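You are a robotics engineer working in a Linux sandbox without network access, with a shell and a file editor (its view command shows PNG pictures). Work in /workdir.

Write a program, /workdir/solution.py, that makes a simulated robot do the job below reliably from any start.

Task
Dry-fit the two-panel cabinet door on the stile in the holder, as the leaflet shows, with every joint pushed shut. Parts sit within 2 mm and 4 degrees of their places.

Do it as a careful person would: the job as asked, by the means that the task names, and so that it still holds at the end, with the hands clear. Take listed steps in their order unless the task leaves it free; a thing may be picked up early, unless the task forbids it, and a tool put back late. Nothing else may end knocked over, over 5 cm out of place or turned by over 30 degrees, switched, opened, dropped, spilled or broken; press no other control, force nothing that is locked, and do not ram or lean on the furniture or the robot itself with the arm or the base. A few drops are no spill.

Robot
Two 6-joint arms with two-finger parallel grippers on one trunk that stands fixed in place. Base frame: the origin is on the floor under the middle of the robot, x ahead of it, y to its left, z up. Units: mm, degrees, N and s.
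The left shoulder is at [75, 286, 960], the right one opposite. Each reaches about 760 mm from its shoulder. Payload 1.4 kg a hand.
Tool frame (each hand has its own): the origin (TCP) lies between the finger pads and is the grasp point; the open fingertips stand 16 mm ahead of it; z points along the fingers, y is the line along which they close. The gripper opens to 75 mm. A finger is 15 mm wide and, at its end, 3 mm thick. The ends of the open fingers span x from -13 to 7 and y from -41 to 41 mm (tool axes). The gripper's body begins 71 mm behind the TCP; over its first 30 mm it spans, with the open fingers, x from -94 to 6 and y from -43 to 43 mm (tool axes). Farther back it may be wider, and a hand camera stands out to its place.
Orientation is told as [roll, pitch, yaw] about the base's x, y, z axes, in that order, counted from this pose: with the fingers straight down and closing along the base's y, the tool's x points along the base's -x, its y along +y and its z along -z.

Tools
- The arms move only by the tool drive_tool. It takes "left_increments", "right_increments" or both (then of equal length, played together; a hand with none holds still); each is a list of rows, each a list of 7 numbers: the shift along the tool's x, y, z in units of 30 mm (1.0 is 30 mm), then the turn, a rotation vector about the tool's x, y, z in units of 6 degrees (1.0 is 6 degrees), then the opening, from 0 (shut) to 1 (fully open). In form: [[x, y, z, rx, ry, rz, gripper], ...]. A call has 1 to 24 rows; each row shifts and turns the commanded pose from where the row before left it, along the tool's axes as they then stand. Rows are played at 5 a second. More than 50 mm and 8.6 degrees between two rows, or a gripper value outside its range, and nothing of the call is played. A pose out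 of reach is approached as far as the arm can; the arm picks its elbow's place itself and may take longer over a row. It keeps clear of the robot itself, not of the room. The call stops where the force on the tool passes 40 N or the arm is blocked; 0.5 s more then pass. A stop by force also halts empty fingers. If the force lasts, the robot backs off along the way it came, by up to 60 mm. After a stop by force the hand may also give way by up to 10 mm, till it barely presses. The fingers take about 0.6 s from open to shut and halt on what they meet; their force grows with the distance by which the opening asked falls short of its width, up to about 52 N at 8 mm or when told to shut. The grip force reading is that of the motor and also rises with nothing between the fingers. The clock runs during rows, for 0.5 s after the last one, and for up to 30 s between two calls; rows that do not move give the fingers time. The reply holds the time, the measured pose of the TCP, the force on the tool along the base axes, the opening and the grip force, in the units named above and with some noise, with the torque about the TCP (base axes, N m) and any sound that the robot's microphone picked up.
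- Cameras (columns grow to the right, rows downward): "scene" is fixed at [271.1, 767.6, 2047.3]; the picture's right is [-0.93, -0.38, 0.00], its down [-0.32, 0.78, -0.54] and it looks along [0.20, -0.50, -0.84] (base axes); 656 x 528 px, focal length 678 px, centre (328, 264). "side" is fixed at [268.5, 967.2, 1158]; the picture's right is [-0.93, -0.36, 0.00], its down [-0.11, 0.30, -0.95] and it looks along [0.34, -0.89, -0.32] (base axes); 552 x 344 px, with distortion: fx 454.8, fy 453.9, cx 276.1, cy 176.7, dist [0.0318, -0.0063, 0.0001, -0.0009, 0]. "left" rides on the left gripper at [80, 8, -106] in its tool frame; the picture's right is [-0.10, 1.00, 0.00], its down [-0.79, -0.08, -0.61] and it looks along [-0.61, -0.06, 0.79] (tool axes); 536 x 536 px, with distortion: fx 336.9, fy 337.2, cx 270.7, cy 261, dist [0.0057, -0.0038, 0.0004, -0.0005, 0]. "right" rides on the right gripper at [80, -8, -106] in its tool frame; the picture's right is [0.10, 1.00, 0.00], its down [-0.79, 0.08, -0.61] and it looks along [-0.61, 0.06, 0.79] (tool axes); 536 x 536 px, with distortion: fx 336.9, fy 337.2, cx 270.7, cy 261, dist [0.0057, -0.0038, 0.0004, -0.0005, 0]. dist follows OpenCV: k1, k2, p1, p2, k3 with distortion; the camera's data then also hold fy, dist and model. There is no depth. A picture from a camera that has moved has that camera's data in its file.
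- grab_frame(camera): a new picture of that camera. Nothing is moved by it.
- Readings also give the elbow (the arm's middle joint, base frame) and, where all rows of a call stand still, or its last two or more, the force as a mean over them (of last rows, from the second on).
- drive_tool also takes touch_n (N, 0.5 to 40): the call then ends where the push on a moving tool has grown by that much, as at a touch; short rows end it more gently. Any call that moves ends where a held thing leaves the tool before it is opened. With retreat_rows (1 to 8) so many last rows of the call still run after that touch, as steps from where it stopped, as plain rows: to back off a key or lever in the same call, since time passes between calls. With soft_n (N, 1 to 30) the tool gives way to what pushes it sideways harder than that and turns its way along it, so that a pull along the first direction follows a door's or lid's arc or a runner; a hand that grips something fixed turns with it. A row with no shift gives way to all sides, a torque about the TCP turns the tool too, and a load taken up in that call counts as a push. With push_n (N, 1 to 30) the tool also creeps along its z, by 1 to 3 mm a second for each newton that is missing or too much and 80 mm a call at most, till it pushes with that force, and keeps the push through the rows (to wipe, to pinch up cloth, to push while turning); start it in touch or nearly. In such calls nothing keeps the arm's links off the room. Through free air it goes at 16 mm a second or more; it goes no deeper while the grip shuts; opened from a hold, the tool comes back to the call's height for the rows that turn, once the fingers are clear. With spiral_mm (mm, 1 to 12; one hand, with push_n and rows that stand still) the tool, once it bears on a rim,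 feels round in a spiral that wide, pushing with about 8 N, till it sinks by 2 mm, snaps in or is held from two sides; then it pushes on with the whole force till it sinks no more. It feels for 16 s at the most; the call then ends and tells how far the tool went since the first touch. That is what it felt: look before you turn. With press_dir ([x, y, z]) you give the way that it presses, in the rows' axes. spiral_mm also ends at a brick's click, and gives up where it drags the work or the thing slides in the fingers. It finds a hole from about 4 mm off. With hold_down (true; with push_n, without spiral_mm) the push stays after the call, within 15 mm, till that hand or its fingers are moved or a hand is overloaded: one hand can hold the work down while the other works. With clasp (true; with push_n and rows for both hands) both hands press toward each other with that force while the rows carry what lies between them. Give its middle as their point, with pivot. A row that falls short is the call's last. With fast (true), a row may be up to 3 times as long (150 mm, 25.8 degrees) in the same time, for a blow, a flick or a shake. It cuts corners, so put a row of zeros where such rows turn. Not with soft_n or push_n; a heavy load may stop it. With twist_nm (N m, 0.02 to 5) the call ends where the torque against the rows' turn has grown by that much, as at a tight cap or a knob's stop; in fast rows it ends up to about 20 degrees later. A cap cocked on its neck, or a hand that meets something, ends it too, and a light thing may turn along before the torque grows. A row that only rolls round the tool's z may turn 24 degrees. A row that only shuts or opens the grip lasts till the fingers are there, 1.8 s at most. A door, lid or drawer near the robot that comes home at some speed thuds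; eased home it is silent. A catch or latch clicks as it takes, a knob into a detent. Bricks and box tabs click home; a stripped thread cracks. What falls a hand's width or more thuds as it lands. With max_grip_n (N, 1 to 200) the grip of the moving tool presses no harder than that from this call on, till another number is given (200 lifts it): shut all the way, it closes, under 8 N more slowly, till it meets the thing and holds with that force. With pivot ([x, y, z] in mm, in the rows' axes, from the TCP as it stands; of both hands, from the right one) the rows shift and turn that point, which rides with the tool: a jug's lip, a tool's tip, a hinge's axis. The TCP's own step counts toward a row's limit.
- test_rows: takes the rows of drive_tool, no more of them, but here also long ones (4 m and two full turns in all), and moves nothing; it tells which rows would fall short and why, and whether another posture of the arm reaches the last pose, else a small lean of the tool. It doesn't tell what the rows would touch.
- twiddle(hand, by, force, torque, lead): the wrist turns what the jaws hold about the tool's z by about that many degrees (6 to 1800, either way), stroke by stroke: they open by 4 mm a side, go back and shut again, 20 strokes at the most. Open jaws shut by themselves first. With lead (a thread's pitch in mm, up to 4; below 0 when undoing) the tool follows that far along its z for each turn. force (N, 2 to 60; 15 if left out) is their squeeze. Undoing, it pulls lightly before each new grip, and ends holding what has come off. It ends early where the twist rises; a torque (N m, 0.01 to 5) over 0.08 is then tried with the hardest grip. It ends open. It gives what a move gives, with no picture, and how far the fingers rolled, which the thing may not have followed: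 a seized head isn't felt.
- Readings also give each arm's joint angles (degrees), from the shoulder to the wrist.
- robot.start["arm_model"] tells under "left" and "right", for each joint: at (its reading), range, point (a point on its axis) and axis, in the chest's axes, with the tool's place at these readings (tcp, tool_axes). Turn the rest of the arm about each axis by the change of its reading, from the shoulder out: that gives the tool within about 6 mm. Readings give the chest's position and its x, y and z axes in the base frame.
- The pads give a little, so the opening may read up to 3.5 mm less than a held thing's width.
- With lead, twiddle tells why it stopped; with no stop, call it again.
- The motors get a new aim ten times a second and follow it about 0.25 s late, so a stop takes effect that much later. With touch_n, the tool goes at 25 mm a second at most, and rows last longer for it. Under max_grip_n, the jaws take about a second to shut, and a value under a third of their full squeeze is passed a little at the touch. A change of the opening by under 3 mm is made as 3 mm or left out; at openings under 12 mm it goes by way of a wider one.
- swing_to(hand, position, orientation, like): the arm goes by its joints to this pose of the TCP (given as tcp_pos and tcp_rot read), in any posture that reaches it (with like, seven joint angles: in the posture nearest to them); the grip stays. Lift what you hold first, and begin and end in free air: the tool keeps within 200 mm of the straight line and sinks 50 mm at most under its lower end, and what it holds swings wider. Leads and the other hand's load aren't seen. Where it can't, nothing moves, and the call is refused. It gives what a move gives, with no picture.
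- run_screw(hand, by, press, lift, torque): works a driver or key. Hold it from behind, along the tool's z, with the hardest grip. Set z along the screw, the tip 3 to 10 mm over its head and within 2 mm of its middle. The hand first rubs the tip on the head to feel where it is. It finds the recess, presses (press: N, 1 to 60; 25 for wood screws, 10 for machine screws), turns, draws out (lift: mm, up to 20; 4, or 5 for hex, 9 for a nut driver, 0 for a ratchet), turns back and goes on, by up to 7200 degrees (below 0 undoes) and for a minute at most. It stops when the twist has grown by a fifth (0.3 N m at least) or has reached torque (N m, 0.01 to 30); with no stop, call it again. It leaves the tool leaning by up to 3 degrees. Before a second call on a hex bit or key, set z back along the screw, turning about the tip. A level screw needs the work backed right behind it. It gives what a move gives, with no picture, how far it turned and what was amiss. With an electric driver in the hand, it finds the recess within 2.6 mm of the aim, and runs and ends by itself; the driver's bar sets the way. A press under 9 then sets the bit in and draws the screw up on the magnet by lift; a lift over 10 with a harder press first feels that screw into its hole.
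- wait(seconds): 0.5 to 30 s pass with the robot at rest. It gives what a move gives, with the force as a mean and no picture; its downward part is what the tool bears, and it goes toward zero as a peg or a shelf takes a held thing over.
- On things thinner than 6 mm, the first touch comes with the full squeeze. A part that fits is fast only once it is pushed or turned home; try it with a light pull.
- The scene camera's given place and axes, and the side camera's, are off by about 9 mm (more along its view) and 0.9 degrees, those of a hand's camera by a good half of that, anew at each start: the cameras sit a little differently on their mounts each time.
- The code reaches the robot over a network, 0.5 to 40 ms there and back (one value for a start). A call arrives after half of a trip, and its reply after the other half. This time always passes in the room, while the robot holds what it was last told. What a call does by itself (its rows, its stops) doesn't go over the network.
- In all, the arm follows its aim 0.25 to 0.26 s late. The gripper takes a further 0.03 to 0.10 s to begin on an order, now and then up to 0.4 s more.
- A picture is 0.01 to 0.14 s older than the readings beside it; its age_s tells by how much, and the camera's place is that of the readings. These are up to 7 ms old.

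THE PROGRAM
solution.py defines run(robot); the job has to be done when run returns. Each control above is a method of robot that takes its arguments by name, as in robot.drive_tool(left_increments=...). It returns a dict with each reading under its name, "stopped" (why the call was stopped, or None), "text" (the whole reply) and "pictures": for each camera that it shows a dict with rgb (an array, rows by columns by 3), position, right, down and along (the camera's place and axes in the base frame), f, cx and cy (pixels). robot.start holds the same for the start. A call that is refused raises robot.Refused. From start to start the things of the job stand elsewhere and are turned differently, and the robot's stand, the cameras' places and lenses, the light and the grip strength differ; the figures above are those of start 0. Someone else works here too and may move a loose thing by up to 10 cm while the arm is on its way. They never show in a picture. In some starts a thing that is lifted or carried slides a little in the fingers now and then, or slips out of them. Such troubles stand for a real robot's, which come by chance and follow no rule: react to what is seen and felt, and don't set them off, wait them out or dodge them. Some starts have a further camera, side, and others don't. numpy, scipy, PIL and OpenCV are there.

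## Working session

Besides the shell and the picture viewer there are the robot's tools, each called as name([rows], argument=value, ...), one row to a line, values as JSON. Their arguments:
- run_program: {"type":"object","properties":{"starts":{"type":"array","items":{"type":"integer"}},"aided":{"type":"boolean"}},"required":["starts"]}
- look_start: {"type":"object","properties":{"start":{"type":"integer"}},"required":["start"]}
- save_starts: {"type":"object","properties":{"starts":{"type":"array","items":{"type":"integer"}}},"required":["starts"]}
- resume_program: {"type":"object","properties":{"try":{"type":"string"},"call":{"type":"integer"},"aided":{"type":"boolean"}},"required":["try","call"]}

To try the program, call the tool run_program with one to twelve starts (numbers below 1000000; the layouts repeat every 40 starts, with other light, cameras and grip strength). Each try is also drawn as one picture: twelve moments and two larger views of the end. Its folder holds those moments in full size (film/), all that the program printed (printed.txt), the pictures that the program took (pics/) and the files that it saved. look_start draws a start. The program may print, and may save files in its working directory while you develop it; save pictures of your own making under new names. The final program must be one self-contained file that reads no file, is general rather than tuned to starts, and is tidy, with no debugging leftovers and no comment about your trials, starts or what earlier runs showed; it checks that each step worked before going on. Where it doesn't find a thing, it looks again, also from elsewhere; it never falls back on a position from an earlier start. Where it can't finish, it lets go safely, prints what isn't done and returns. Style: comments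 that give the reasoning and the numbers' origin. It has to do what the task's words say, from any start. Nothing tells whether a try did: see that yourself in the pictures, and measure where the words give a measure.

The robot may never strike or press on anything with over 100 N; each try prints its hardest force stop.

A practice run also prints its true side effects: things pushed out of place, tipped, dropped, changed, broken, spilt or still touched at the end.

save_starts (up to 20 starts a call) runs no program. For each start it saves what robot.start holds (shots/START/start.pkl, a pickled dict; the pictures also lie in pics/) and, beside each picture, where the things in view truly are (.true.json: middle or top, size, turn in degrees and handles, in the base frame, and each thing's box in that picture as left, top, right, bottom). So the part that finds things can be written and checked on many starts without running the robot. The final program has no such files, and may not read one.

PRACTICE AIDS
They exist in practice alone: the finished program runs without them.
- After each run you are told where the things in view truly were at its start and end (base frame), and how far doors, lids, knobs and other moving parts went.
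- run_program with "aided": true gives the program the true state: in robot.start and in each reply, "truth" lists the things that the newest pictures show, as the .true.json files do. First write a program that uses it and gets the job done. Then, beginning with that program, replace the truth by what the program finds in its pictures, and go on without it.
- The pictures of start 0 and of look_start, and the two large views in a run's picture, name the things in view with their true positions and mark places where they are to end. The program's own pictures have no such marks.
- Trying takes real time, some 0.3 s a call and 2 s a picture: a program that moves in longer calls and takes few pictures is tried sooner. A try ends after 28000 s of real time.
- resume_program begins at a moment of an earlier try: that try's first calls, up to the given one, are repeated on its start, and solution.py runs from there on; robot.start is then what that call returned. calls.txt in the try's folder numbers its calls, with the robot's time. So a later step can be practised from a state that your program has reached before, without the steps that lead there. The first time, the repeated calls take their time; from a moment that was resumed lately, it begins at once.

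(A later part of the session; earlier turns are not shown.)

```bash
cd /workdir; W=150 ./trc 56 | grep -v 'show L\|look L' | head -90
```

```text
[6] find holder 0.72 [504.8 11.3 773.2 0.3 -0.2 -89.1]
[7] find leaflet 0.73 [758.2 409.3 742.7 0.1 0. -104.3]
[7] find stile 0.84 [572.9 63.2 763.2 0. 0. -92.6]
[7] find stile 0.42 [329.6 128.3 749.9 73.1 -62.9 -62.8]
[7] find block 0.86 [407.9 -342.4 749. 0.1 -0. -110.6]
[7] find stand 0.77 [629.5 -338.5 753.2 0. -0.2 -106.8]
[7] find rail 0.72 [436.9 331.5 749.9 69.5 -69. -69.]
[7] find rail 0.70 [350.6 246.2 749.9 71.9 -65.2 -65.1]
[7] find rail 0.66 [346.2 21.3 749.9 10.1 -122.4 -122.4]
[26] find stile 0.06 [506.9 12. 774.5 -0. -0. -89.]
[28] find stile 0.09 [506.8 12.1 774.5 -0. -0. -89.]
[30] find stile 0.59 [267.3 419. 749.5 8.5 -123.1 -123.3]
[50] examine block right share 0.87/278 like 0.90 [408.7 -342.9 750. -0. 0.1 -110.7]
[52] examine stand right share 0.81/251 like 0.88 [630.8 -338.8 753.4 0.1 -0.2 -106.8]
[57] ev 10 margin 0.4 [22.5 10. 65.]
[57] examine rail left share 0.47/130 like 0.53 [369.9 19.6 762.5 70.3 -68.7 70.]
[59] ev 34 margin 9.0 [22.5 10. 65.]
[59] examine rail left share 0.59/174 like 0.71 [347.1 21.9 750.5 -10. 122.5 -122.4]
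[65] groove rail 1 40 [64. 76.8 64.9 43. 26.9] 0.38
[65] ev 30 margin 4.4 [22.5 10. 65.]
[65] examine rail right share 0.53/234 like 0.55 [347.7 22.4 749.8 9.9 -122.5 -122.4]
[71] groove rail -1 40 [79.2 69.2 75.9 74.7 73.9] 1.00
[71] ev 52 margin 16.2 [22.5 10. 65.]
[71] examine rail left share 0.77/139 like 0.67 [347.6 21.5 750.1 -89.8 -7.4 7.1]
[73] ev 188 margin 137.8 [180. 10. 22.5]
[73] examine stile left share 0.95/341 like 0.99 [572.6 64.2 762.9 130. 124.3 0.]
[75] groove stile 1 37 [175.4 163.8 77.4 66.4 69.8] 0.39
[75] ev 199 margin 127.4 [180. 10. 22.5]
[75] examine stile left share 0.97/347 like 0.87 [572.9 64. 762.8 -0.1 -0.2 87.5]
[77] groove rail -1 40 [43.3 55. 49. 47.7 49.4] 0.97
[77] ev 72 margin 41.9 [22.5 10. 65.]
[77] examine rail left share 0.93/145 like 0.93 [349.6 246.5 750.9 72.6 -64.3 -65.1]
[79] ev 126 margin 32.3 [28. 10. 65.]
[79] examine rail left share 0.94/232 like 0.88 [434. 330.8 750.3 69.9 -68.5 -68.6]
[82] groove stile -1 40 [61.6 78.4 48.5 44. 42.5] 0.61
[82] ev -3 margin 30.7 [180. 10. 22.5]
[82] examine stile left share 0.39/245 like 0.69 [268.1 424.3 749.1 91. 6.1 5.7]
[83] drive_tool ["left hand out of reach, approached as far as the arm can: row 7 (row 7: the arm would meet the robot's body; short by 10.0 mm and 4.
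[85] drive_tool ["left hand out of reach, approached as far as the arm can: row 1 (row 1: the arm would meet the robot's body; short by 4.0 mm and 2.0
[86] ev -9 margin 19.2 [180. 10. 22.5]
[86] examine stile left share 0.31/100 like 0.64 [265.4 419.9 749.6 119.9 8.1 4.6]
[87] drive_tool ['left hand out of reach, approached as far as the arm can: row 6 (row 6: joint 4 at its end (1 is at the shoulder); short by 27.0 mm 
[93] groove stile -1 40 [60.1 79.2 50.7 49.5 49.5] 0.71
[93] ev -2 margin 26.3 [180. 10. 22.5]
[93] examine stile right share 0.39/253 like 0.76 [268.9 429.7 751.2 91.6 6.1 6.]
[99] ev -13 margin 18.9 [180. 10. 22.5]
[99] examine stile left share 0.34/239 like 0.11 [270.4 417.1 749.3 -90.3 -5.9 6.4]
[102] still rail 0.45 1.0
[102] find stile 0.26 [699.9 642.3 763. -0. 0. -178.]
[105] find stile 0.58 [591.2 52. 750. 67.9 -71.3 -71.3]
[107] ev 56 margin 56.0 [180. 10. 22.5]
[107] examine stile left share 0.91/110 like 0.59 [573.4 54. 762.5 -0.1 -0. 87.3]
[109] groove stile 1 40 [178.1 187.3 83.3 76.2 83.1] 0.42
[109] ev 170 margin 83.9 [180. 10. 22.5]
[109] examine stile left share 0.96/306 like 0.59 [573.2 64.8 762.8 0.1 -0.1 -92.7]
[114] groove stile 1 40 [184.4 194. 117.3 112.2 106.] 0.56
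[114] ev 88 margin 76.7 [180. 10. 22.5]
[114] examine stile right share 0.93/165 like 0.59 [573.2 63.6 762.8 -0. -0. -92.6]
[119] groove stile 1 40 [160.1 172.7 77.2 66.6 76.] 0.40
[119] ev 195 margin 145.1 [180. 10. 22.5]
[119] examine stile left share 0.97/343 like 0.59 [573. 63.7 762.8 0.1 -0.1 -92.5]
[122] still rail 0.46 1.0
[122] find stile 0.24 [700.3 641.1 763. 0. 0. -179.2]
[125] find stile 0.45 [590.7 40.1 750. 67.9 -71.3 -71.3]
[127] find stile 0.41 [354.8 -38.4 760.6 0.1 -0.2 -80.8]
[129] find stile 0.52 [364.1 432.3 749.7 8.5 -123.1 -123.2]
[131] find stile 0.05 [770. -38.4 762.1 -0. -0. -172.2]
[135] find stile 0.30 [474.4 -615.6 763.1 -0. 0. -0.2]
[137] find stile 0.33 [660.4 -592.9 761.2 -0.1 0.1 -178.5]
[137] find stile 0.24 [700.3 641.1 763. 0. 0. -179.2]
[137] find stile 0.45 [590.7 40.1 750. 67.9 -71.3 -71.3]
[137] find stile 0.41 [354.8 -38.4 760.6 0.1 -0.2 -80.8]
[137] find stile 0.52 [364.1 432.3 749.7 8.5 -123.1 -123.2]
[141] groove stile -1 40 [52.6 68.3 48.4 48. 47.1] 0.78
[141] ev -15 margin 14.9 [180. 10. 22.5]
[141] examine stile left share 0.33/241 like 0.72 [363.1 438.5 748.2 91.1 5.7 5.6]
[144] ev -8 margin 1.2 [180. 10. 22.5]
[144] examine stile left share 0.32/103 like 0.45 [374.7 432.3 750.1 -149.4 -10.3 3.4]
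[150] ev -9 margin 1.3 [180. 10. 22.5]
[150] examine stile right share 0.29/94 like 0.66 [362.4 440.1 744.5 151.7 9.3 2.8]
[155] ev -9 margin 16.2 [180. 10. 22.5]
[155] examine stile left share 0.30/98 like 0.62 [359.3 434.1 750.6 120.4 8.2 4.4]
[155] PRINT setback: not found: stile
[155] SETBACK not found: stile
[159] still rail 0.46 1.0
[159] find stile 0.21 [675.1 641.7 763. -0. 0. -178.1]
[162] find stile 0.58 [591.1 64. 750. 68.1 -71.2 -71.2]
[164] groove stile 1 40 [187.5 197.4 84.5 80.4 94.6] 0.42
[164] ev 159 margin 125.4 [180. 10. 22.5]
[164] examine stile left share 0.96/284 like 0.59 [573.1 65. 762.8 0. -0.1 -92.7]
```

```bash
cd /workdir; for s in 41 44 69 72 50 77 46; do echo "--- $s"; W=130 ./trc $s | grep 'SETBACK\|MOVED' | cut -c1-130 | head -30; done
```

```text
--- 41
[623] MOVED panel stand [4. 2. 0. 8.]
[624] MOVED panel stand [16. 14. 0. 22.]
[625] MOVED panel stand [-34. -14. 0. -7.]
--- 44
[552] MOVED panel stand [10. -6. 0. -17.]
[553] MOVED panel stand [-29. 20. 0. 2.]
--- 69
[108] SETBACK the stile has not gone into its seat
[142] SETBACK something holds the right arm back
[158] SETBACK the stile is not where it should be
[515] MOVED panel stand [18. -9. 0. -24.]
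[517] MOVED panel stand [8. -13. 0. -16.]
[518] MOVED panel stand [-28. -2. 0. -1.]
[688] SETBACK the panel does not go in
[830] SETBACK the panel does not go in
[1159] MOVED panel stand [27. 34. 0. 16.]
--- 72
[569] MOVED panel stand [6. 9. 0. 17.]
[570] MOVED panel stand [-33. -11. 0. 1.]
--- 50
[532] MOVED panel stand [2. -2. 0. -8.]
[533] MOVED panel stand [18. -15. 0. -22.]
[534] MOVED panel stand [-28. 23. 0. -4.]
[771] SETBACK the panel does not go in
[777] SETBACK the left arm was stopped: stopped in row 3 (right hand): the force on the tool passed its limit at 40 N (the reading
[829] MOVED panel stand [-5. -1. 0. 0.]
[1032] SETBACK the panel does not go in
[1178] SETBACK the panel does not go in
[1279] SETBACK the panel is gone from its seat
[1348] SETBACK not found: panel
[1410] SETBACK no grasp gets the panel into its seat
[1417] SETBACK no grasp gets the panel into its seat
[1422] SETBACK no grasp gets the panel into its seat
[1425] SETBACK no grasp gets the panel into its seat
[1429] SETBACK no grasp gets the panel into its seat
[1432] SETBACK no grasp gets the panel into its seat
[1450] MOVED panel stand [28. -11. 0. 17.]
--- 77
[128] SETBACK the stile is gone from its seat
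[199] SETBACK not found: stile
[260] SETBACK not found: stile
[313] SETBACK not found: stile
[382] SETBACK not found: stile
[443] SETBACK not found: stile
[504] SETBACK not found: stile
[567] SETBACK not found: stile
[626] SETBACK not found: stile
[687] SETBACK not found: stile
--- 46
[144] SETBACK the stile is not where it should be
[317] SETBACK the tenon does not go in
[371] SETBACK the tenon is not where it should be
[511] SETBACK the tenon does not go in
[546] SETBACK the tenon is not where it should be
[561] SETBACK the tenon is not where it should be
[574] SETBACK the tenon is not where it should be
[590] SETBACK the tenon is not where it should be
[603] SETBACK the tenon is not where it should be
[754] SETBACK the tenon does not go in
[770] SETBACK the tenon is not where it should be
```

```bash
cd /workdir; W=150 ./trc 56 | grep 'show L' | head -14; ls runs/036_start56 | head -5; ls runs/036_start56/pics | head -20
```

```text
[50] show L015
[52] show L017
[57] show L019
[59] show L021
[65] show L023
[71] show L025
[73] show L027
[75] show L029
[77] show L031
[79] show L033
[82] show L035
[86] show L037
[93] show L039
[99] show L041
L001.jpg
L002.jpg
L003.jpg
L004.jpg
L005.jpg
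000_left.json
000_left.png
000_right.json
000_right.png
000_scene.json
000_scene.png
000_side.json
000_side.png
008_scene.json
008_scene.png
009_scene.json
009_scene.png
013_left.json
013_left.png
015_left.json
015_left.png
018_left.json
018_left.png
020_left.json
020_left.png
```

View /workdir/runs/036_start56/pics/009_scene.png

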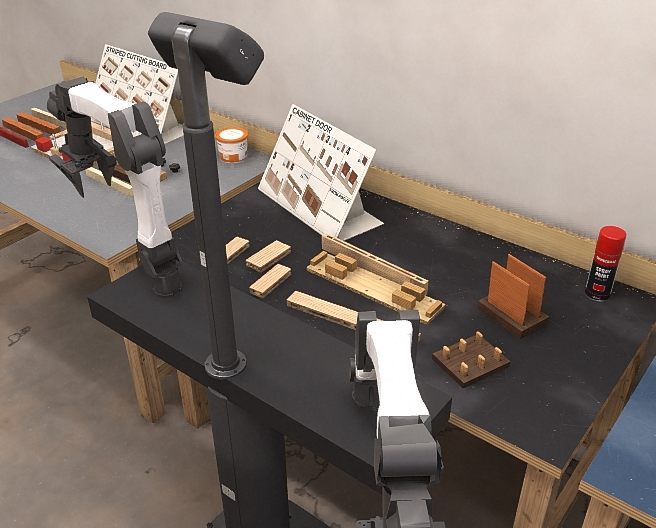

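```bash
cd /workdir; W=200 ./trc 77 | awk -F'[][]' '$2>=80 && $2<=200' | grep -v 'show L'| head -70
```

```text
[80] look L037 ['left'] True sup 0.93/364 | stile 1.00/186 [-0.2 0.7 0.2 -0. -0. -0.1] cam 0.5/0.3 0.6s
[82] look L038 ['left'] True sup 0.93/321 | stile 1.00/163 [0. 0.1 0.2 -0. -0. -0.] cam 0.5/0.1 0.7s
[84] clamped 19.6 [-1.3 0. 2.4 -0. 0.1 -0.]
[86] look L039 ['left'] True sup 0.91/321 | stile 0.95/120 [0. -0.1 0. -0.1 0.7 0.1] cam 1.2/0.2 0.7s
[86] plan 2.6 left [6.9 0.1 17.4 0.2 -150.6 0.2] 0.0 (15, 24)
[91] look L040 ['left', 'right'] True sup 0.83/727 | stile 0.79/274 [-0.4 -0.1 0.8 -0.2 -0.3 0.1] cam 1.3/0.3 1.3s
[91] groove stile 1 18 [212.1 199.2 150.1 152.5 131.3] 0.64
[91] line 7 [-10. -0.1 7.1 -8.2 -0.2 4.8]
[98] look L041 ['left', 'right'] True sup 0.85/697 | stile 0.87/330 [0.1 -0.1 -0.3 -0.1 -0.2 0.1] cam 2.6/0.4 1.3s
[98] line 4 [-2.4 0.1 -1.5 -2.4 0.1 -4.2]
[105] look L042 ['left', 'right'] True sup 0.85/670 | stile 0.86/307 [0. -0.1 -0.1 -0.2 0.3 0.1] cam 0.3/0.2 1.3s
[105] line 4 [-1. 0.5 -4.5 -2.7 0.6 -3.4]
[112] look L043 ['left', 'right'] True sup 0.85/685 | stile 0.86/311 [0. -0.1 -0. -0.2 0.1 0.1] cam 0.9/0.2 1.3s
[112] line 4 [1. 1.2 0.1 2.5 1.2 0.4]
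[119] look L044 ['left', 'right'] True sup 0.85/670 | stile 0.86/293 [-0. -0.1 0.1 -0.3 0.1 0.] cam 0.5/0.1 1.1s
[119] line 4 [0.4 -0.1 0.5 -0.5 -0.1 0.8]
[120] wedge [2. 15. 6.5] [-0.1 2.4 26.9 -0.1 2.9 29.] [3.7 -0.3 -0.6] 19.6
[121] wedge [3 15 0] [1.3 -0.6 27.4 1.3 -2.6 26.6] [6.7 0.4 -0.6] 19.6
[123] look L045 ['left', 'right'] True sup 0.86/715 | stile 0.90/307 [-0.2 -0.1 0.3 -0.4 -0. 0.] cam 2.0/0.4 1.2s
[123] entered [0.5 1.1 28.9 0.5 0.6 27.8] [6.7 0.4 -0.6] []
[128] look L046 ['left', 'right'] True sup 0.59/543 cam 1.7/0.4 0.1s
[128] followed [-40.7 -44.2 -29.6 -29.5 -37.7 -48.7] [0.1 0.1 7.7 0.1 -0.2 8.6]
[128] PRINT setback: the stile is gone from its seat
[128] SETBACK the stile is gone from its seat
[134] ===== lower stile
[135] still rail 0.75 6.0
[135] still leaflet 0.38 0.0
[135] find stile 0.29 [635.5 63.7 774.5 -0.1 0. -90.9]
[138] look L047 ['left'] True sup 0.52/427 cam 0.7/0.1 0.0s
[138] find stile 0.27 [633.5 64.1 774.5 0.1 0. -90.9]
[140] look L048 ['left'] True sup 0.63/404 cam 0.3/0.1 0.2s
[140] find stile 0.25 [631.7 63.8 774.4 -0.1 -0.1 -90.6]
[142] look L049 ['left'] True sup 0.66/246 cam 0.7/0.2 0.1s
[142] find stile 0.54 [905.6 677.3 750.3 26.6 -112.5 -112.5]
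[144] look L050 ['left'] True sup 0.65/397 cam 0.3/0.3 0.1s
[144] find stile 0.19 [635.3 63.7 774.5 -0. -0. -90.9]
[147] look L051 ['right'] True sup 0.65/203 cam 0.6/0.2 0.0s
[147] find stile 0.28 [754.8 -562.1 762.8 -0. 0. 179.5]
[149] look L052 ['right'] True sup 0.73/116 cam 1.2/0.3 0.1s
[149] find stile 0.26 [730.6 -559.9 762.9 -0. 0. 178.6]
[149] find stile 0.29 [635.5 63.7 774.5 -0.1 0. -90.9]
[149] find stile 0.27 [633.5 64.1 774.5 0.1 0. -90.9]
[149] find stile 0.25 [631.7 63.8 774.4 -0.1 -0.1 -90.6]
[149] find stile 0.54 [905.6 677.3 750.3 26.6 -112.5 -112.5]
[154] look L053 ['left'] False sup 0.00/0 cam 0.0/0.0 0.0s
[154] ev -23 margin 9.8 [180. 10. 22.5]
[154] examine stile left share 0.17/109 like 0.58 [910.8 681.7 750.8 108.6 30. 20.5]
[157] look L055 ['left'] False sup 0.00/0 cam 0.0/0.0 0.0s
[157] ev -23 margin 19.0 [180. 10. 22.5]
[157] examine stile left share 0.01/62 like 0.29 [917.6 667.3 750.7 -117.9 -24.5 14.1]
[160] still rail 0.75 6.0
[160] still leaflet 0.38 0.0
[160] find stile 0.29 [635.6 63.7 774.5 -0.1 0.1 -91.]
[163] look L057 ['left'] True sup 0.52/435 cam 0.4/0.1 0.1s
[163] find stile 0.27 [633.5 64.3 774.5 0.1 0. -90.8]
[165] look L058 ['left'] True sup 0.64/410 cam 0.3/0.1 0.1s
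[165] find stile 0.26 [631. 63.7 774.4 0. -0.1 -90.8]
[167] look L059 ['left'] True sup 0.65/247 cam 0.7/0.2 0.1s
[167] find stile 0.40 [904. 676.6 750.2 26.7 -112.4 -112.4]
[169] look L060 ['left'] True sup 0.65/397 cam 0.5/0.2 0.1s
[169] find stile 0.20 [635.3 63.7 774.5 -0. 0. -90.9]
[172] look L061 ['right'] True sup 0.64/205 cam 0.5/0.2 0.0s
[172] find stile 0.30 [772.6 -562. 763.1 0. 0. 179.4]
[174] look L062 ['right'] True sup 0.74/113 cam 1.1/0.3 0.0s
[174] find stile 0.27 [742.3 -560.8 762.9 -0. 0. 179.]
[174] find stile 0.29 [635.6 63.7 774.5 -0.1 0.1 -91.]
[174] find stile 0.27 [633.5 64.3 774.5 0.1 0. -90.8]
[174] find stile 0.26 [631. 63.7 774.4 0. -0.1 -90.8]
[174] find stile 0.40 [904. 676.6 750.2 26.7 -112.4 -112.4]
[174] find stile 0.20 [635.3 63.7 774.5 -0. 0. -90.9]
```

```bash
cd /workdir; W=200 ./trc 46 | awk -F'[][]' '$2>=75 && $2<=200' | grep -v 'show L'| head -70
```

```text
[76] look L034 ['left'] True sup 0.93/423 | stile 0.97/226 [0.1 -1.2 0. 0.1 -0.1 0.2] cam 1.3/0.2 0.8s
[78] look L035 ['left'] True sup 0.92/383 | stile 0.95/221 [-0.2 -0.2 0.1 0. -0.2 0.] cam 0.6/0.1 0.6s
[80] clamped 19.1 [-4.6 0. -6.4 -0. -0.3 0.]
[82] look L036 ['left'] True sup 0.93/272 | stile 0.96/169 [1.6 0.1 4.9 0. -0.3 0.4] cam 1.6/0.2 0.7s
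[82] plan 3.4 left [24.7 -0.1 33. -0.6 150.1 -0.1] 0.0 (19, 24)
[87] look L037 ['left', 'right'] True sup 0.83/1053 | stile 0.81/539 [-0.3 -0. 0.7 -0.1 -0.1 0.4] cam 1.6/0.2 1.3s
[87] groove stile 1 24 [161.4 167.2 90.5 95.2 95.1] 0.55
[87] line 7 [-7.3 -0.9 6.9 -5.9 -0.9 7.9]
[94] look L038 ['left', 'right'] True sup 0.83/1059 | stile 0.82/546 [-0.2 -0. 0.3 -0.1 -0.1 0.4] cam 1.7/0.2 1.2s
[94] line 4 [1.2 -2.2 5.7 -1. -2.1 8.]
[101] look L039 ['left', 'right'] True sup 0.83/1005 | stile 0.82/543 [-0. -0. 0.1 -0.1 0. 0.4] cam 1.2/0.1 1.1s
[101] line 4 [-1.2 0.3 -2.3 -1.8 0.3 -2.9]
[108] look L040 ['left', 'right'] True sup 0.83/1002 | stile 0.81/528 [0.1 -0. -0.2 0.1 -0. 0.3] cam 0.4/0.1 1.2s
[108] line 4 [-0.9 -0.1 -2.3 1.4 -0. -1.1]
[115] look L041 ['left', 'right'] True sup 0.83/991 | stile 0.82/526 [-0. -0. -0. 0. -0. 0.3] cam 0.3/0.1 1.4s
[115] line 4 [-0.4 0.4 -2.1 -0.8 0.4 -2.2]
[116] wedge [2. 19. 6.5] [-0.7 3. 27.5 -0.7 3.1 25.8] [-6.3 1.9 -0.7] 19.1
[117] wedge [3 19 0] [1. -2.5 25.4 1. -2.5 25.5] [6.1 -0.6 -0.2] 19.1
[119] look L042 ['left', 'right'] True sup 0.82/942 | stile 0.81/499 [0.3 0. -0.4 0. -0.2 0.4] cam 3.1/0.5 1.3s
[119] entered [-1.2 0.7 26.9 -1.2 1.4 27.8] [6.1 -0.6 -0.2] []
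[124] look L043 ['left', 'right'] True sup 0.63/572 cam 1.3/0.4 0.3s
[124] followed [-106.6 1.7 1.6 -34.2 -83.] [-0.1 0.1 4.4 -0.1 0.1 4.9]
[126] look L044 ['left', 'right'] False sup 0.55/812 | stile 0.41/410 [0. 0. 0. 0. 0. 0.] cam 0.0/0.0 1.8s
[129] look L045 ['left', 'right'] True sup 0.68/934 | stile 0.57/415 [0. -0.1 -0.2 1.9 0. 0.] cam 1.3/0.1 1.8s
[129] seated lower stile [0. 0.4 4.4 0. 0.4 4.7] []
[134] look L046 ['left', 'right'] True sup 0.59/875 | stile 0.49/507 [-0.5 -1.3 0.6 -1.9 0. -0.1] cam 1.6/0.2 1.7s
[138] look L047 ['left', 'right'] True sup 0.59/915 | stile 0.50/503 [-0.1 -0.5 -0.4 0. -0. -0.] cam 0.9/0.2 1.8s
[144] look L048 ['left', 'right'] False sup 0.49/893 | stile 0.31/494 [0. 0. 0. 0. 0. 0.] cam 0.0/0.0 1.6s
[144] PRINT setback: the stile is not where it should be
[144] SETBACK the stile is not where it should be
[151] ===== lower stile
[153] look L049 ['left', 'right'] False sup 0.00/0 | stile 0.00/0 [0. 0. 0. 0. 0. 0.] cam 0.0/0.0 1.2s
[157] look L050 ['left', 'right'] True sup 0.64/670 | stile 0.43/339 [0.1 -0. -1.5 -3.3 0.1 -0.] cam 0.6/0.2 1.4s
[157] seated lower stile [0.1 -0.6 -1. 0.1 -0.7 -1.1] []
[157] true -1.020949993554197 [([637.0, 92.0, 793.0], 90.0, 68)]
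[157] ===== lower left tenon
[160] still leaflet 0.81 6.0
[160] plan 2.1 right [4.9 0. 20.9 -0. -155. -0.] 0.0 None
[163] look L052 ['right'] True sup 0.82/185 | block 0.82/185 [-0.6 -0.4 0. -0.2 0.2 0.1] | tenon 0.83/17 [-0.5 0. -0. 0.4 -0. 0.] cam 0.4/0.4 0.6s
[165] look L053 ['right'] True sup 0.77/184 | block 0.77/184 [0. 0.8 -0. -0.1 0. 0.2] | tenon 0.82/17 [-0.3 -0.2 -0. 0.5 -0. -0.] cam 0.7/0.1 0.6s
[167] clamped 6.8 [-1. 0. -0.7 -0. 0. 0.]
[169] look L054 ['right'] True sup 0.91/14 | tenon 0.91/14 [-0.4 0. 0.6 -0.2 -0.6 -0.] cam 0.0/0.0 0.5s
[169] plan 1.9 right [6. 0. 21.8 -0. -154.4 0.2] 0.0 None
[175] look L055 ['left'] True sup 0.61/254 | tenon 0.97/43 [0.7 -0.8 2.7 -1.6 0.3 -0.4] cam 1.1/0.4 0.8s
[177] look L056 ['left'] True sup 0.65/201 | tenon 0.92/46 [-0.2 0.2 0. -0.1 0. -0.] cam 0.1/0.1 0.8s
[182] look L057 ['left'] True sup 0.60/197 | tenon 0.99/41 [-0.7 0.1 -0.6 -0.1 1.1 0.1] cam 0.5/0.0 0.6s
[182] plan 0.9 left [0. 6.5 -15.7 36.3 -36.2 84.6] 0.0 (0, 0)
[187] look L058 ['left', 'right'] True sup 0.49/538 | tenon 0.84/69 [0.3 0. -0.4 -0.1 -1.2 0.1] | stile 0.26/260 [-0.1 -0.1 -0.4 0.1 -0.1 0.] cam 1.6/0.3 1.6s
[187] line 7 [-0. -4.5 8.2 -0.1 -4.5 8.3]
[191] look L059 ['left', 'right'] True sup 0.51/536 | tenon 0.85/55 [-0.1 0.1 0. -0.1 0.1 0.1] | stile 0.30/254 [-0.2 -0.1 -0.5 0. -0.1 0.] cam 0.6/0.1 1.7s
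[191] line 4 [-0.1 -0.9 2.8 -0.1 -0.9 2.8]
[192] down [0.9 5.1 22. 0.9 5. 22.] [-0.3 0.6 1.8]
[196] look L060 ['left', 'right'] True sup 0.49/519 | tenon 0.65/40 [-0.4 0. 0.5 -0. -0.6 -0.] | stile 0.29/258 [0. 0. 0. -0.2 0. -0.] cam 1.2/0.2 2.0s
[196] entered [0.3 9.4 18.6 0.3 9.5 18.8] [-0.6 0.6 1.1] []
[199] look L061 ['left', 'right'] True sup 0.51/547 | tenon 0.79/59 [0.1 0. -0.2 -0.1 0.8 -0.] | stile 0.30/273 [-0.1 0.1 0.6 0. 0.1 -0.] cam 1.5/0.5 1.6s
[199] line 7 [8.1 -0.4 -4.2 8.1 -0.4 -4.2]
```

```bash
cd /workdir; ./mo 46 42 43 45 50 -s 0.8
```

```text
(no output)
```

View /workdir/dev/m.png

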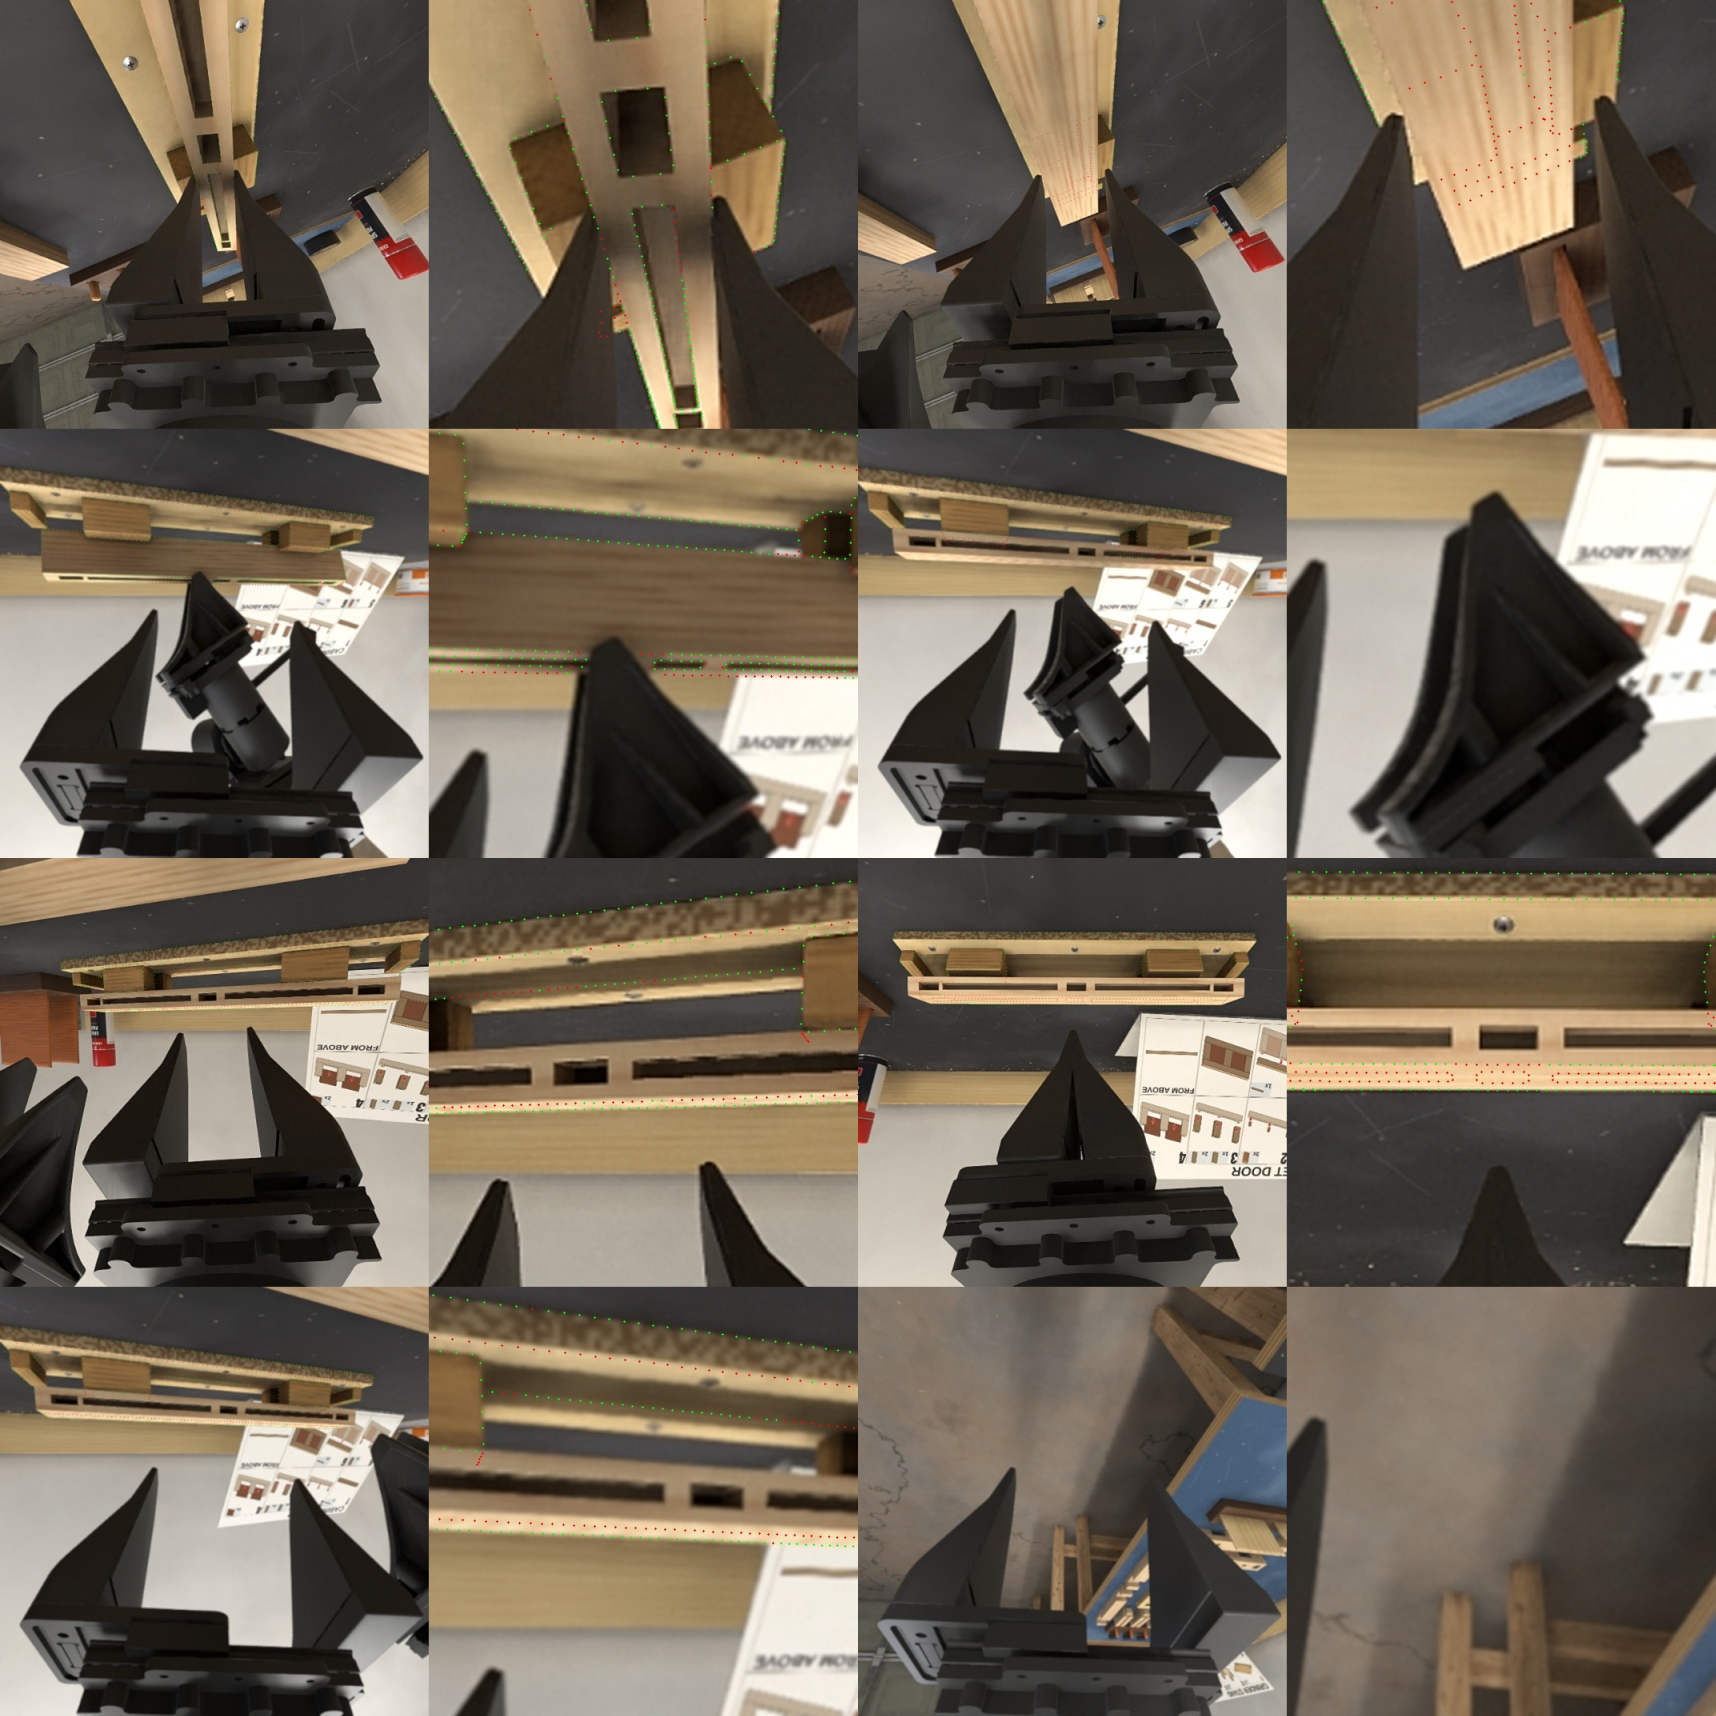

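```bash
cd /workdir; cat dev/t23.py | head -30; grep -h -A1 'plan .*([0-9]*, 24)' runs/*/trace.txt | grep plan | sed 's/  */ /g' | awk '{print $(NF-1)}' | sort | uniq -c; W=200 ./trc 69 | awk -F'[][]' '$2>=70 && $2<=200' | grep -v 'show L\|look L.*True'| head -50
```

```text
from sim import *
import core as C
C.say=lambda *a:0
def setup(n):
    cell=Cell(Fake(n)); h=HOLD[n][1]; h=np.round((h[:2]-[-3,-10])/50)*50+[-3,-10]; W=world(cell,truth(n),h)
    for a in cell.arms: a.q=PARKED
    cell.seats=seats(cell.holder)
    cell.bodies=[b for b in cell.bodies if b not in W['rail'] and b is not max(W['stile'],key=lambda p:p.T[0,3])]
    for s in cell.seats[:7]:
        p=Part('x',s.kind,s.T); cell.bodies.append(p); cell.seat(s,p,np.eye(4))
    return cell,W,h
if __name__=='__main__':
  for n in range(40):
    cell,W,h=setup(n); st=W['stand']; ps=sorted(W['panel'],key=lambda p:p.T[0,3]); out=[]
    G=PANEL_KIND.grasps
    for k,p in enumerate(ps):
        things=cell.obstacles(*ps,st)
        # least misalignment
        res=[]
        for arm in cell.arms:
            for d in sorted(range(-70,71,5),key=abs):
                T=tipped(p.T@G.T,Z,d)
                q,lee=arm.solve(np.array([T,T@shift(z=-42)])); lee=lee.min(0); i=np.flatnonzero(lee>8)
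                if len(i):
                    gap=body_gap(arm.balls(q[:,i],40),ARM_RADII,things+[st]+ps[k+1:]).min(0)
                    if (gap>3).any(): res.append((abs(d),d,arm.name[0])); break
        # least fault of an aligned lift-out
        r,a,th=grid((0,20,30,40,50,60),range(120,241,30),range(-60,61,5)); f=np.maximum(r/50,np.abs(th)/30)
        best=[]
        for arm in cell.arms:
      5 (12,
      2 (15,
      2 (19,
     14 (4,
      8 (8,
[71] plan 0.0 right [69.4 0.2 16.1 165.7 0.4 -68.8] 0.0 (0, 0)
[73] drive_tool ['left hand out of reach, approached as far as the arm can: row 5 (row 5: the arm would meet the other arm; short by 20.0 mm and 2.0 degrees)']
[77] groove stile 1 31 [152.5 153.7 75.4 54.7 76.5] 0.36
[77] groove stile 1 40 [208.5 209.7 96.6 76.5 90.3] 0.37
[77] line 7 [-6.7 0.9 4.4 -7. 0.9 5.7]
[84] line 4 [-0.5 -0. 2.1 -0.4 -0. 1.9]
[85] wedge [2. 8. 6.5] [0.6 6.1 29. 0.6 5.7 29.5] [-5.2 -0.6 0.3] 19.7
[86] wedge [3 8 0] [-1.5 -5.7 25. -1.5 -1.8 24.9] [2. -0.5 -1.1] 19.7
[87] wedge [4. 0. 0.] [0. -2.8 20.8 0. -0.7 24.4] [-1.2 1.1 -1.] 19.7
[88] wedge [10 0 0] [-0.5 -1.2 20.8 -0.5 0. 20.9] [-1.2 -0.1 -1.1] 19.7
[90] entered [-0.5 0.1 20. -0.5 -0.3 20.9] [-1.2 -0.1 -1.1] []
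[91] wedge [30. 0. 0.] [-5.1 -0.7 14.6 -5.2 0.3 6.7] [-0.9 0.1 0.6] 19.7
[93] push 4 [-5.8 -1.5 11.6 -5.9 -0.5 2.4] [3.5 0.2 -0.3] give 4.8
[95] seen [-4.4 -0.3 16.5 -4.7 -0.1 0.3] [-0.3 -0. 0.1 0. 1.2 -0.1] []
[97] push 4 [-4.6 -0.1 17.4 -5. 0. -0.6] [1.5 0.1 0.1] give 4.8
[99] seen [-4.3 -0.3 16.5 -4.7 -0. 0.4] [-0.1 0. -0. 0.1 0.8 -0.] []
[101] push 5 [-4. 0.7 19.1 -4.5 0.2 0.6] [2.9 -0.3 -3.3] give 4.8
[103] seen [-4.3 -0.3 16.4 -4.7 -0.1 0.4] [-0. 0. -0. 0.3 0.5 -0.1] []
[108] followed [265. 247.1 246.4 77.] [-4.2 0. 16.3 -4.6 -0.4 0.]
[108] PRINT setback: the stile has not gone into its seat
[108] SETBACK the stile has not gone into its seat
[116] ===== lower stile
[117] still rail 0.76 6.0
[117] still stile 0.41 1.0
[117] plan 0.8 right [7. -0. 20.1 -173.9 0. 46.6] 10.0 (4, 24)
[125] clamped 22.2 [-0.9 -0. -0. 0. 0.1 -0.]
[127] plan 0.5 right [5.9 -0.9 21.1 -174.2 1. 41.4] 0.0 (4, 24)
[132] groove stile 1 17 [118.4 123.4 55.2 45.5 47.1] 0.38
[132] groove stile 1 32 [136.9 128.3 61.2 65.6 65.6] 0.46
[132] line 7 [-2.1 3.1 2. -1.3 5.3 -37.5]
[133] FAR 0 right [7. 3.7 16.2 -1.1 -1.1 1.1] [0.5 -1.6 -1.1 2. 1.6 -0.5] [-1.3 -2. -7.]
[134] FAR 1 right [6.3 3.1 13.6 -0.8 0.5 0.7] [0. -1.8 0.1 0.7 -0.1 -0.4] [0.7 -2.2 -9.8]
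[135] FAR 2 right [5.5 2.2 8.1 -0.8 1. 0.5] [0. -1.5 0.9 -0.6 -0.5 -0.2] [7.9 1.7 -9.6]
[136] FAR 3 right [5. 2.1 6.9 -0.7 0.9 0.2] [0. -1.2 0.6 -0.4 -0.5 0.1] [4.4 0. -12.]
[139] line 4 [-2.4 0.8 23.5 -1.3 5.5 -34.1]
[140] FAR 0 right [4.7 2.7 4.6 -1. -0.4 1.6] [0.6 -0.4 -0.3 -0.1 1. -1.] [0.1 -2.5 -2.5]
[141] drive_tool ['right hand out of reach, approached as far as the arm can: row 1 (row 1: the arm would meet the other arm; short by 5.0 mm and 1.0 degrees)']
[141] FAR 1 right [4.7 2.7 4.6 -0.9 -0.4 1.6] [0.6 -0.3 -0.6 0.2 0.9 -1.] [-0.2 -2.9 -2.7]
[142] drive_tool ['right hand out of reach, approached as far as the arm can: row 1 (row 1: the arm would meet the other arm; short by 6.0 mm and 2.0 degrees)']
[142] FAR 2 right [4.7 2.7 4.6 -0.9 -0.4 1.6] [0.6 -0.3 -0.6 0.2 0.9 -1.] [-0.6 -2.8 -2.8]
[142] PRINT setback: something holds the right arm back
[142] SETBACK something holds the right arm back
[147] drive_tool ['stopped in row 6 (right hand): the held thing left the tool; the commanded pose is now the measured one']
[149] ===== lower stile
[154] check grip [-13.9 -93.4 -10.7 -12.7 -89.5 -17.2 -0.6 -42.1 -2.2 -97.3 -57.6 6.5 -113.2 -29.5 -110.9 -30. -96.2 -9.8] [25.2 -0.3 -3.1 0.2 -4.2 2.5]
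[154] look L043 ['left', 'right'] False sup 0.51/795 | stile 0.32/319 [0. 0. 0. 0. 0. 0.] cam 0.0/0.0 0.1s
[154] plan 1.3 right [3.8 -0.7 23.8 -178.2 -0.5 17.8] 0.0 (12, 24)
[158] look L044 ['left', 'right'] False sup 0.49/813 | stile 0.32/318 [0. 0. 0. 0. 0. 0.] cam 0.0/0.0 1.5s
[158] PRINT setback: the stile is not where it should be
[158] SETBACK the stile is not where it should be
```

```bash
cd /workdir; W=170 ./trc 50 | awk -F'[][]' '$2>=535 && $2<=1285' | grep -v 'show L\|look L.*True\|] line\|] still\|] find' | cut -c1-150 | head -90
```

```text
[535] dragged [-2.4 -5.5 -0.1 -0.1 -0.1 0.7] [-2.6 1. -0.3]
[543] examine stand right share 0.85/356 like 0.96 [699.8 -201.3 752.7 0. 0.3 -121.8]
[543] plan 1.9 right [61.5 0. 58. 127.3 0. -127.3] 0.0 (6, 133)
[556] clamped 5.1 [-0.9 0. 0.4 0. -0.4 -0.]
[558] plan 1.6 right [61. -0.1 58.9 127.1 -0.1 -127.4] 0.0 (10, 133)
[601] entered [-1.1 4.3 141.5 -1.1 4. 140.6] [-2.1 -0.6 -0.1] [-0.1 -1.6]
[640] entered [-3.5 4.4 142.6 -3.5 3.6 140.9] [-3. -1.8 -0.9] [-0. -1.8]
[669] entered [-2.4 6.8 140.8 -2.4 7. 140.2] [-5.1 -2.4 -0.2] [0.2 -1.3]
[691] entered [-2.1 4. 141.4 -2.1 3.7 141.] [9.4 4.8 2.2] [0. -1.8]
[732] entered [-0. 6.5 141.8 -0. 6.3 141.3] [-4. -1.4 0.2] [0.2 -1.3]
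[770] entered [-3.9 6.3 142.4 -4. 11.1 140.9] [8.3 3.9 0.5] [-0.2 0.4]
[771] PRINT setback: the panel does not go in
[771] SETBACK the panel does not go in
[775] ===== left panel
[777] drive_tool ['stopped in row 3 (right hand): the force on the tool passed its limit at 40 N (the readings are from after the stop); the commanded
[777] PRINT setback: the left arm was stopped: stopped in row 3 (right hand): the force on the tool passed its limit at 40 N (the readings are from af
[777] SETBACK the left arm was stopped: stopped in row 3 (right hand): the force on the tool passed its limit at 40 N (the readings are from after the
[779] ===== left panel
[782] check grip [88.3] [-1.2 -0.1 3.1 0.2 0. -0.1]
[782] plan 2.1 right [58.9 -0.4 61.3 -127. 0.1 127.3] 0.0 (10, 133)
[787] FAR 0 right [1.6 3.2 -2.8 -0.2 0.6 0.8] [0.1 0.9 -1.3 -1.2 0.2 0.6] [-8.2 -3.9 -3.3]
[803] entered [1.9 -0.6 129.3 1.9 -3.2 130.1] [3.5 1.6 -0.4] [2.6 0.3]
[806] stood up 5 12.74977327051848 [2.4 3.2 -0.7 -0.5 0.5 0.8]
[809] followed [-53.8 29.3 27.3 -2. -26.6 -11.4 -17.6 -8.2 -9.4 -39.5 -49. -48.4 -57.3 -63.5 -62.4 -68.1 -75.3 -77.6 -78.8] [-0.7 0.1 4.7 -0.9 0.1 -3.
[811] seated left panel [-0.2 0.9 4.7 -0.6 -1.1 -4.3] [-0.4 -4.3]
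[811] true 0.17759886226919264 [([597.0, 169.0, 865.0], -90.0, 4)]
[811] ===== right panel
[816] plan 1.9 right [60.7 0. 4.4 147.4 -0. -103.2] 0.0 (14, 133)
[822] FAR 0 right [0.5 4. -4.7 -0.6 0.8 0.6] [0.2 0.8 -0.3 -2.9 0. 1.5] [-2.9 0.5 0.7]
[828] clamped 5.3 [-1.5 0. 0.2 0. -0.1 -0.]
[829] MOVED panel stand [-5. -1. 0. 0.]
[830] plan 1.8 right [59. -0. 6. 146.9 0.3 -104.] 0.0 (14, 133)
[861] entered [1.9 -4.3 140.1 1.9 -2. 138.8] [-3.4 -0.4 -1.4] [-2.3 0.4]
[897] entered [3.3 4.6 140.5 3.3 0.9 140.1] [-2.7 -0.2 -1.1] [-0.5 -0.7]
[924] entered [3.6 6.3 140.6 3.6 4.3 140.3] [11.8 0.3 2.7] [-0.7 -1.]
[964] entered [1.3 5.9 142.1 1.3 2.4 139.9] [-3.5 0.3 0.9] [-0.7 -1.9]
[993] entered [1.3 1.3 140.1 1.3 0.7 138.6] [-2.7 0.5 -0.9] [-0.7 -1.4]
[1031] entered [-1.7 2.5 140.1 -1.7 2.6 138.9] [-3.6 -0.3 -1.] [-0.7 -1.]
[1032] PRINT setback: the panel does not go in
[1032] SETBACK the panel does not go in
[1038] ===== right panel
[1043] check grip [92.] [-1.3 0. 1.4 0.2 -0.3 -0.]
[1043] plan 1.9 right [59.2 -0. 7.3 -147.6 0. 102.8] 0.0 (14, 133)
[1072] entered [-0.5 1.5 139.4 -0.5 2.2 137.3] [1.5 1.1 -1.] [-0.6 -0.3]
[1091] entered [-1.4 7.2 140.3 -1.4 5.6 138.4] [6.6 1.8 1.2] [-0.8 -1.7]
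[1110] entered [-0.5 6.3 139.5 -0.5 4.1 138.5] [-3.9 -0.4 -0.8] [-0.8 -1.9]
[1130] entered [0.9 -3.7 139.4 0.8 -1.2 138.1] [-4.8 -0.8 -0.4] [-0.8 0.]
[1152] entered [1.8 2.7 140.1 1.8 0.9 139.2] [-1.3 -0.2 -0.5] [-0.8 -1.6]
[1177] entered [-3.1 -0.3 139.8 -3.1 0.4 137.1] [1.1 0.7 0.3] [-0.7 -0.8]
[1178] PRINT setback: the panel does not go in
[1178] SETBACK the panel does not go in
[1184] ===== right panel
[1189] check grip [99.] [-1.1 -0. 0.4 0. -0.4 0.1]
[1189] plan 2.4 right [58.1 -0.2 7.5 -147.8 -0. 102.5] 0.0 (10, 133)
[1228] entered [-0.1 -1.6 138.7 -0.1 0.5 136.7] [-3.1 -0.7 -0.1] [-5.2 -2.1]
[1249] entered [-0.1 1.9 140.2 -0.1 3.3 138.4] [-0.5 0.5 0.8] [-6.2 -2.2]
[1273] entered [-0.6 2.3 132.5 -0.6 2.1 131.9] [2.5 0.7 -1.] [-6.1 -1.4]
[1275] drive_tool ['heard: thud']
[1276] stood up 5 13.274705251674025 [0.4 -1.3 -0.1 0.1 -0.1 0.]
[1279] followed [-34.8 -12.1 -18. -15.9 -21.4 -21.9 -23.7 -35.9 -36.6 -38.5 -43.9 -45.1 -41.2 -21. -20.9 -46.1 -52. -55. -30.7] [0. 0.1 -4.9 0. 0. -4.
[1279] PRINT setback: the panel is gone from its seat
[1279] SETBACK the panel is gone from its seat
[1285] ===== right panel
```

```bash
cd /workdir; W=170 ./trc 69 | awk -F'[][]' '$2>=520 && $2<=930' | grep -v 'show L\|look L.*True\|] line\|] still\|] find' | cut -c1-150 | head -60
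```

```text
[526] examine stand right share 0.84/350 like 0.90 [613.7 -395.6 753.6 0.1 -0.4 -132.1]
[526] plan 1.5 right [55. 0. 41.3 173.9 0. -46.6] 0.0 None
[537] clamped 5.3 [0.1 0. 0.7 -0. 0.3 0.]
[544] check grip [49.2 63. -25.5 68.1 71.1 54.9 -30.8 -25.6 50.2 -10.1 -11.9 4.8 10.3 -6. -16.1 -40.4 -16.6 55.6 55.6 13.3] [1.2 0.4 -3.6 -0.6 -0.8 0.
[544] plan 1.4 right [56.2 0.3 41.3 173.7 0.1 -46.5] 0.0 None
[560] plan 0.3 left [-37.2 -0.2 57. -0.3 91. -0.1] 0.0 (0, 50)
[592] entered [2.5 3.9 139.6 2.5 3.7 141.1] [-3.3 1.8 -0.2] [-0.8 -0.6]
[606] entered [2.6 2.2 139.4 2.5 3.7 141.8] [2.3 -1.5 1.8] [-2.5 -1.]
[624] entered [2.7 7.1 139.4 2.7 7.4 140.5] [-3.3 1.2 -0.1] [-0.6 -0.2]
[653] entered [3.4 0.6 136.9 3.3 2.1 139.5] [-1.4 1.4 -1.1] [-2.3 -0.7]
[668] entered [5.5 5.5 139.5 5.4 6.1 141.9] [-8.9 4.4 -1.] [-1.2 -0.6]
[687] entered [0.5 3.1 139.5 0.5 3.7 140.9] [-2. 1.9 0.2] [-0.8 -0.3]
[688] PRINT setback: the panel does not go in
[688] SETBACK the panel does not go in
[692] ===== right panel
[697] check grip [75.8] [1.8 0.1 1.1 -0.1 0.2 -0.]
[697] plan 0.4 left [-37.1 -0.2 54. -0.2 90.8 0.] 0.0 (0, 50)
[713] entered [3.5 4.2 139.5 3.5 4.2 141.2] [-2.5 0.1 0.9] [-0.7 -0.6]
[743] entered [2. 4.4 139.3 2. 4.6 140.5] [-3.8 2.9 -1.] [-0.6 -0.2]
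[764] entered [3.1 5.5 139.1 3.1 4.2 140.1] [-1.7 1.2 0.7] [-0.3 -0.1]
[777] entered [3.4 0.3 137.8 3.4 0.2 139.5] [-2.6 1.8 0.5] [-0.9 -0.4]
[799] entered [5.7 1.1 137.4 5.7 3.3 139.7] [-4.6 1.4 -0.4] [-1.3 -0.1]
[829] entered [3.2 4.6 139.5 3.2 4.2 141.2] [-12. 5.5 -0.3] [-0.9 -0.6]
[830] PRINT setback: the panel does not go in
[830] SETBACK the panel does not go in
[833] ===== right panel
[838] check grip [78.9] [1. -0. 2.6 -0.2 0. -0.1]
[838] plan 0.9 left [-37.4 -0.1 54. -0.2 90.7 0.] 0.0 (0, 50)
[862] entered [-0.7 -0.6 120.2 -0.7 0.4 118.5] [-2.5 0.3 -0.3] [-0.5 -0.]
[863] slid [0.3 1.2 116.5 0.3 2.4 116.3] [0. 1.4 0.2]
[864] slid [0. 0.4 98.8 0. 1.8 98.5] [-7.9 5.1 -0.1]
[865] slid [0.2 0.9 51.3 0.2 2.1 51.3] [0.3 0.3 0.5]
[869] followed [-10.9 29.6 30.4 -21.4 -23. -17.7 -1.4 -20.1 -23.7] [-0. 0. 1.3 -0. 0. 1.4]
[871] seated right panel [0. -0.5 1.2 0. -0.4 1.2] [-0.4 -0.3]
[871] true 1.2077327287437214 [([547.0, -142.0, 861.0], -90.0, 0)]
[871] ===== left panel
[876] plan 1.6 right [60.7 0. 34.4 147.4 0. -103.2] 0.0 (6, 133)
[885] clamped 5.3 [-1.4 0. -0.4 -0. 0.3 -0.]
[887] plan 1.4 right [60.2 0.1 35.8 146.1 -0. -105.1] 0.0 (6, 133)
[908] entered [-1.2 0.2 131.4 -1.2 -0.3 131.1] [1.5 -0.2 -0.8] [-0.5 -0.7]
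[910] drive_tool ['heard: thud']
[911] stood up 5 13.274705251674025 [-0.3 0.3 1.6 0.1 0.2 -0.3]
[914] followed [-25.7 42.5 42.9 -14.3 -23.4 -19.2 -9.9 -11.3 -24. -28.5 -30.7 -34.4 -37. -40.8 -40.9 -52.3 -51.1 -57. -33.2] [0.2 -0.1 2. 0.2 -0. 1.4]
[916] seated left panel [0.3 -0.2 2.1 0.3 0.5 1.3] [-0.6 -0.3]
[916] true 1.6985726174200693 [([547.0, 20.0, 861.0], -90.0, 0)]
[916] ===== upper left tenon
[921] plan 2.5 right [0. -5.4 18.3 -107.3 107.3 33.8] 0.0 None
[928] clamped 18.4 [-1.5 0. -0.1 0. -0.2 0.]
[930] plan 2.5 right [0.2 -4.1 19.2 -110.5 110.4 29.4] 0.0 None
```

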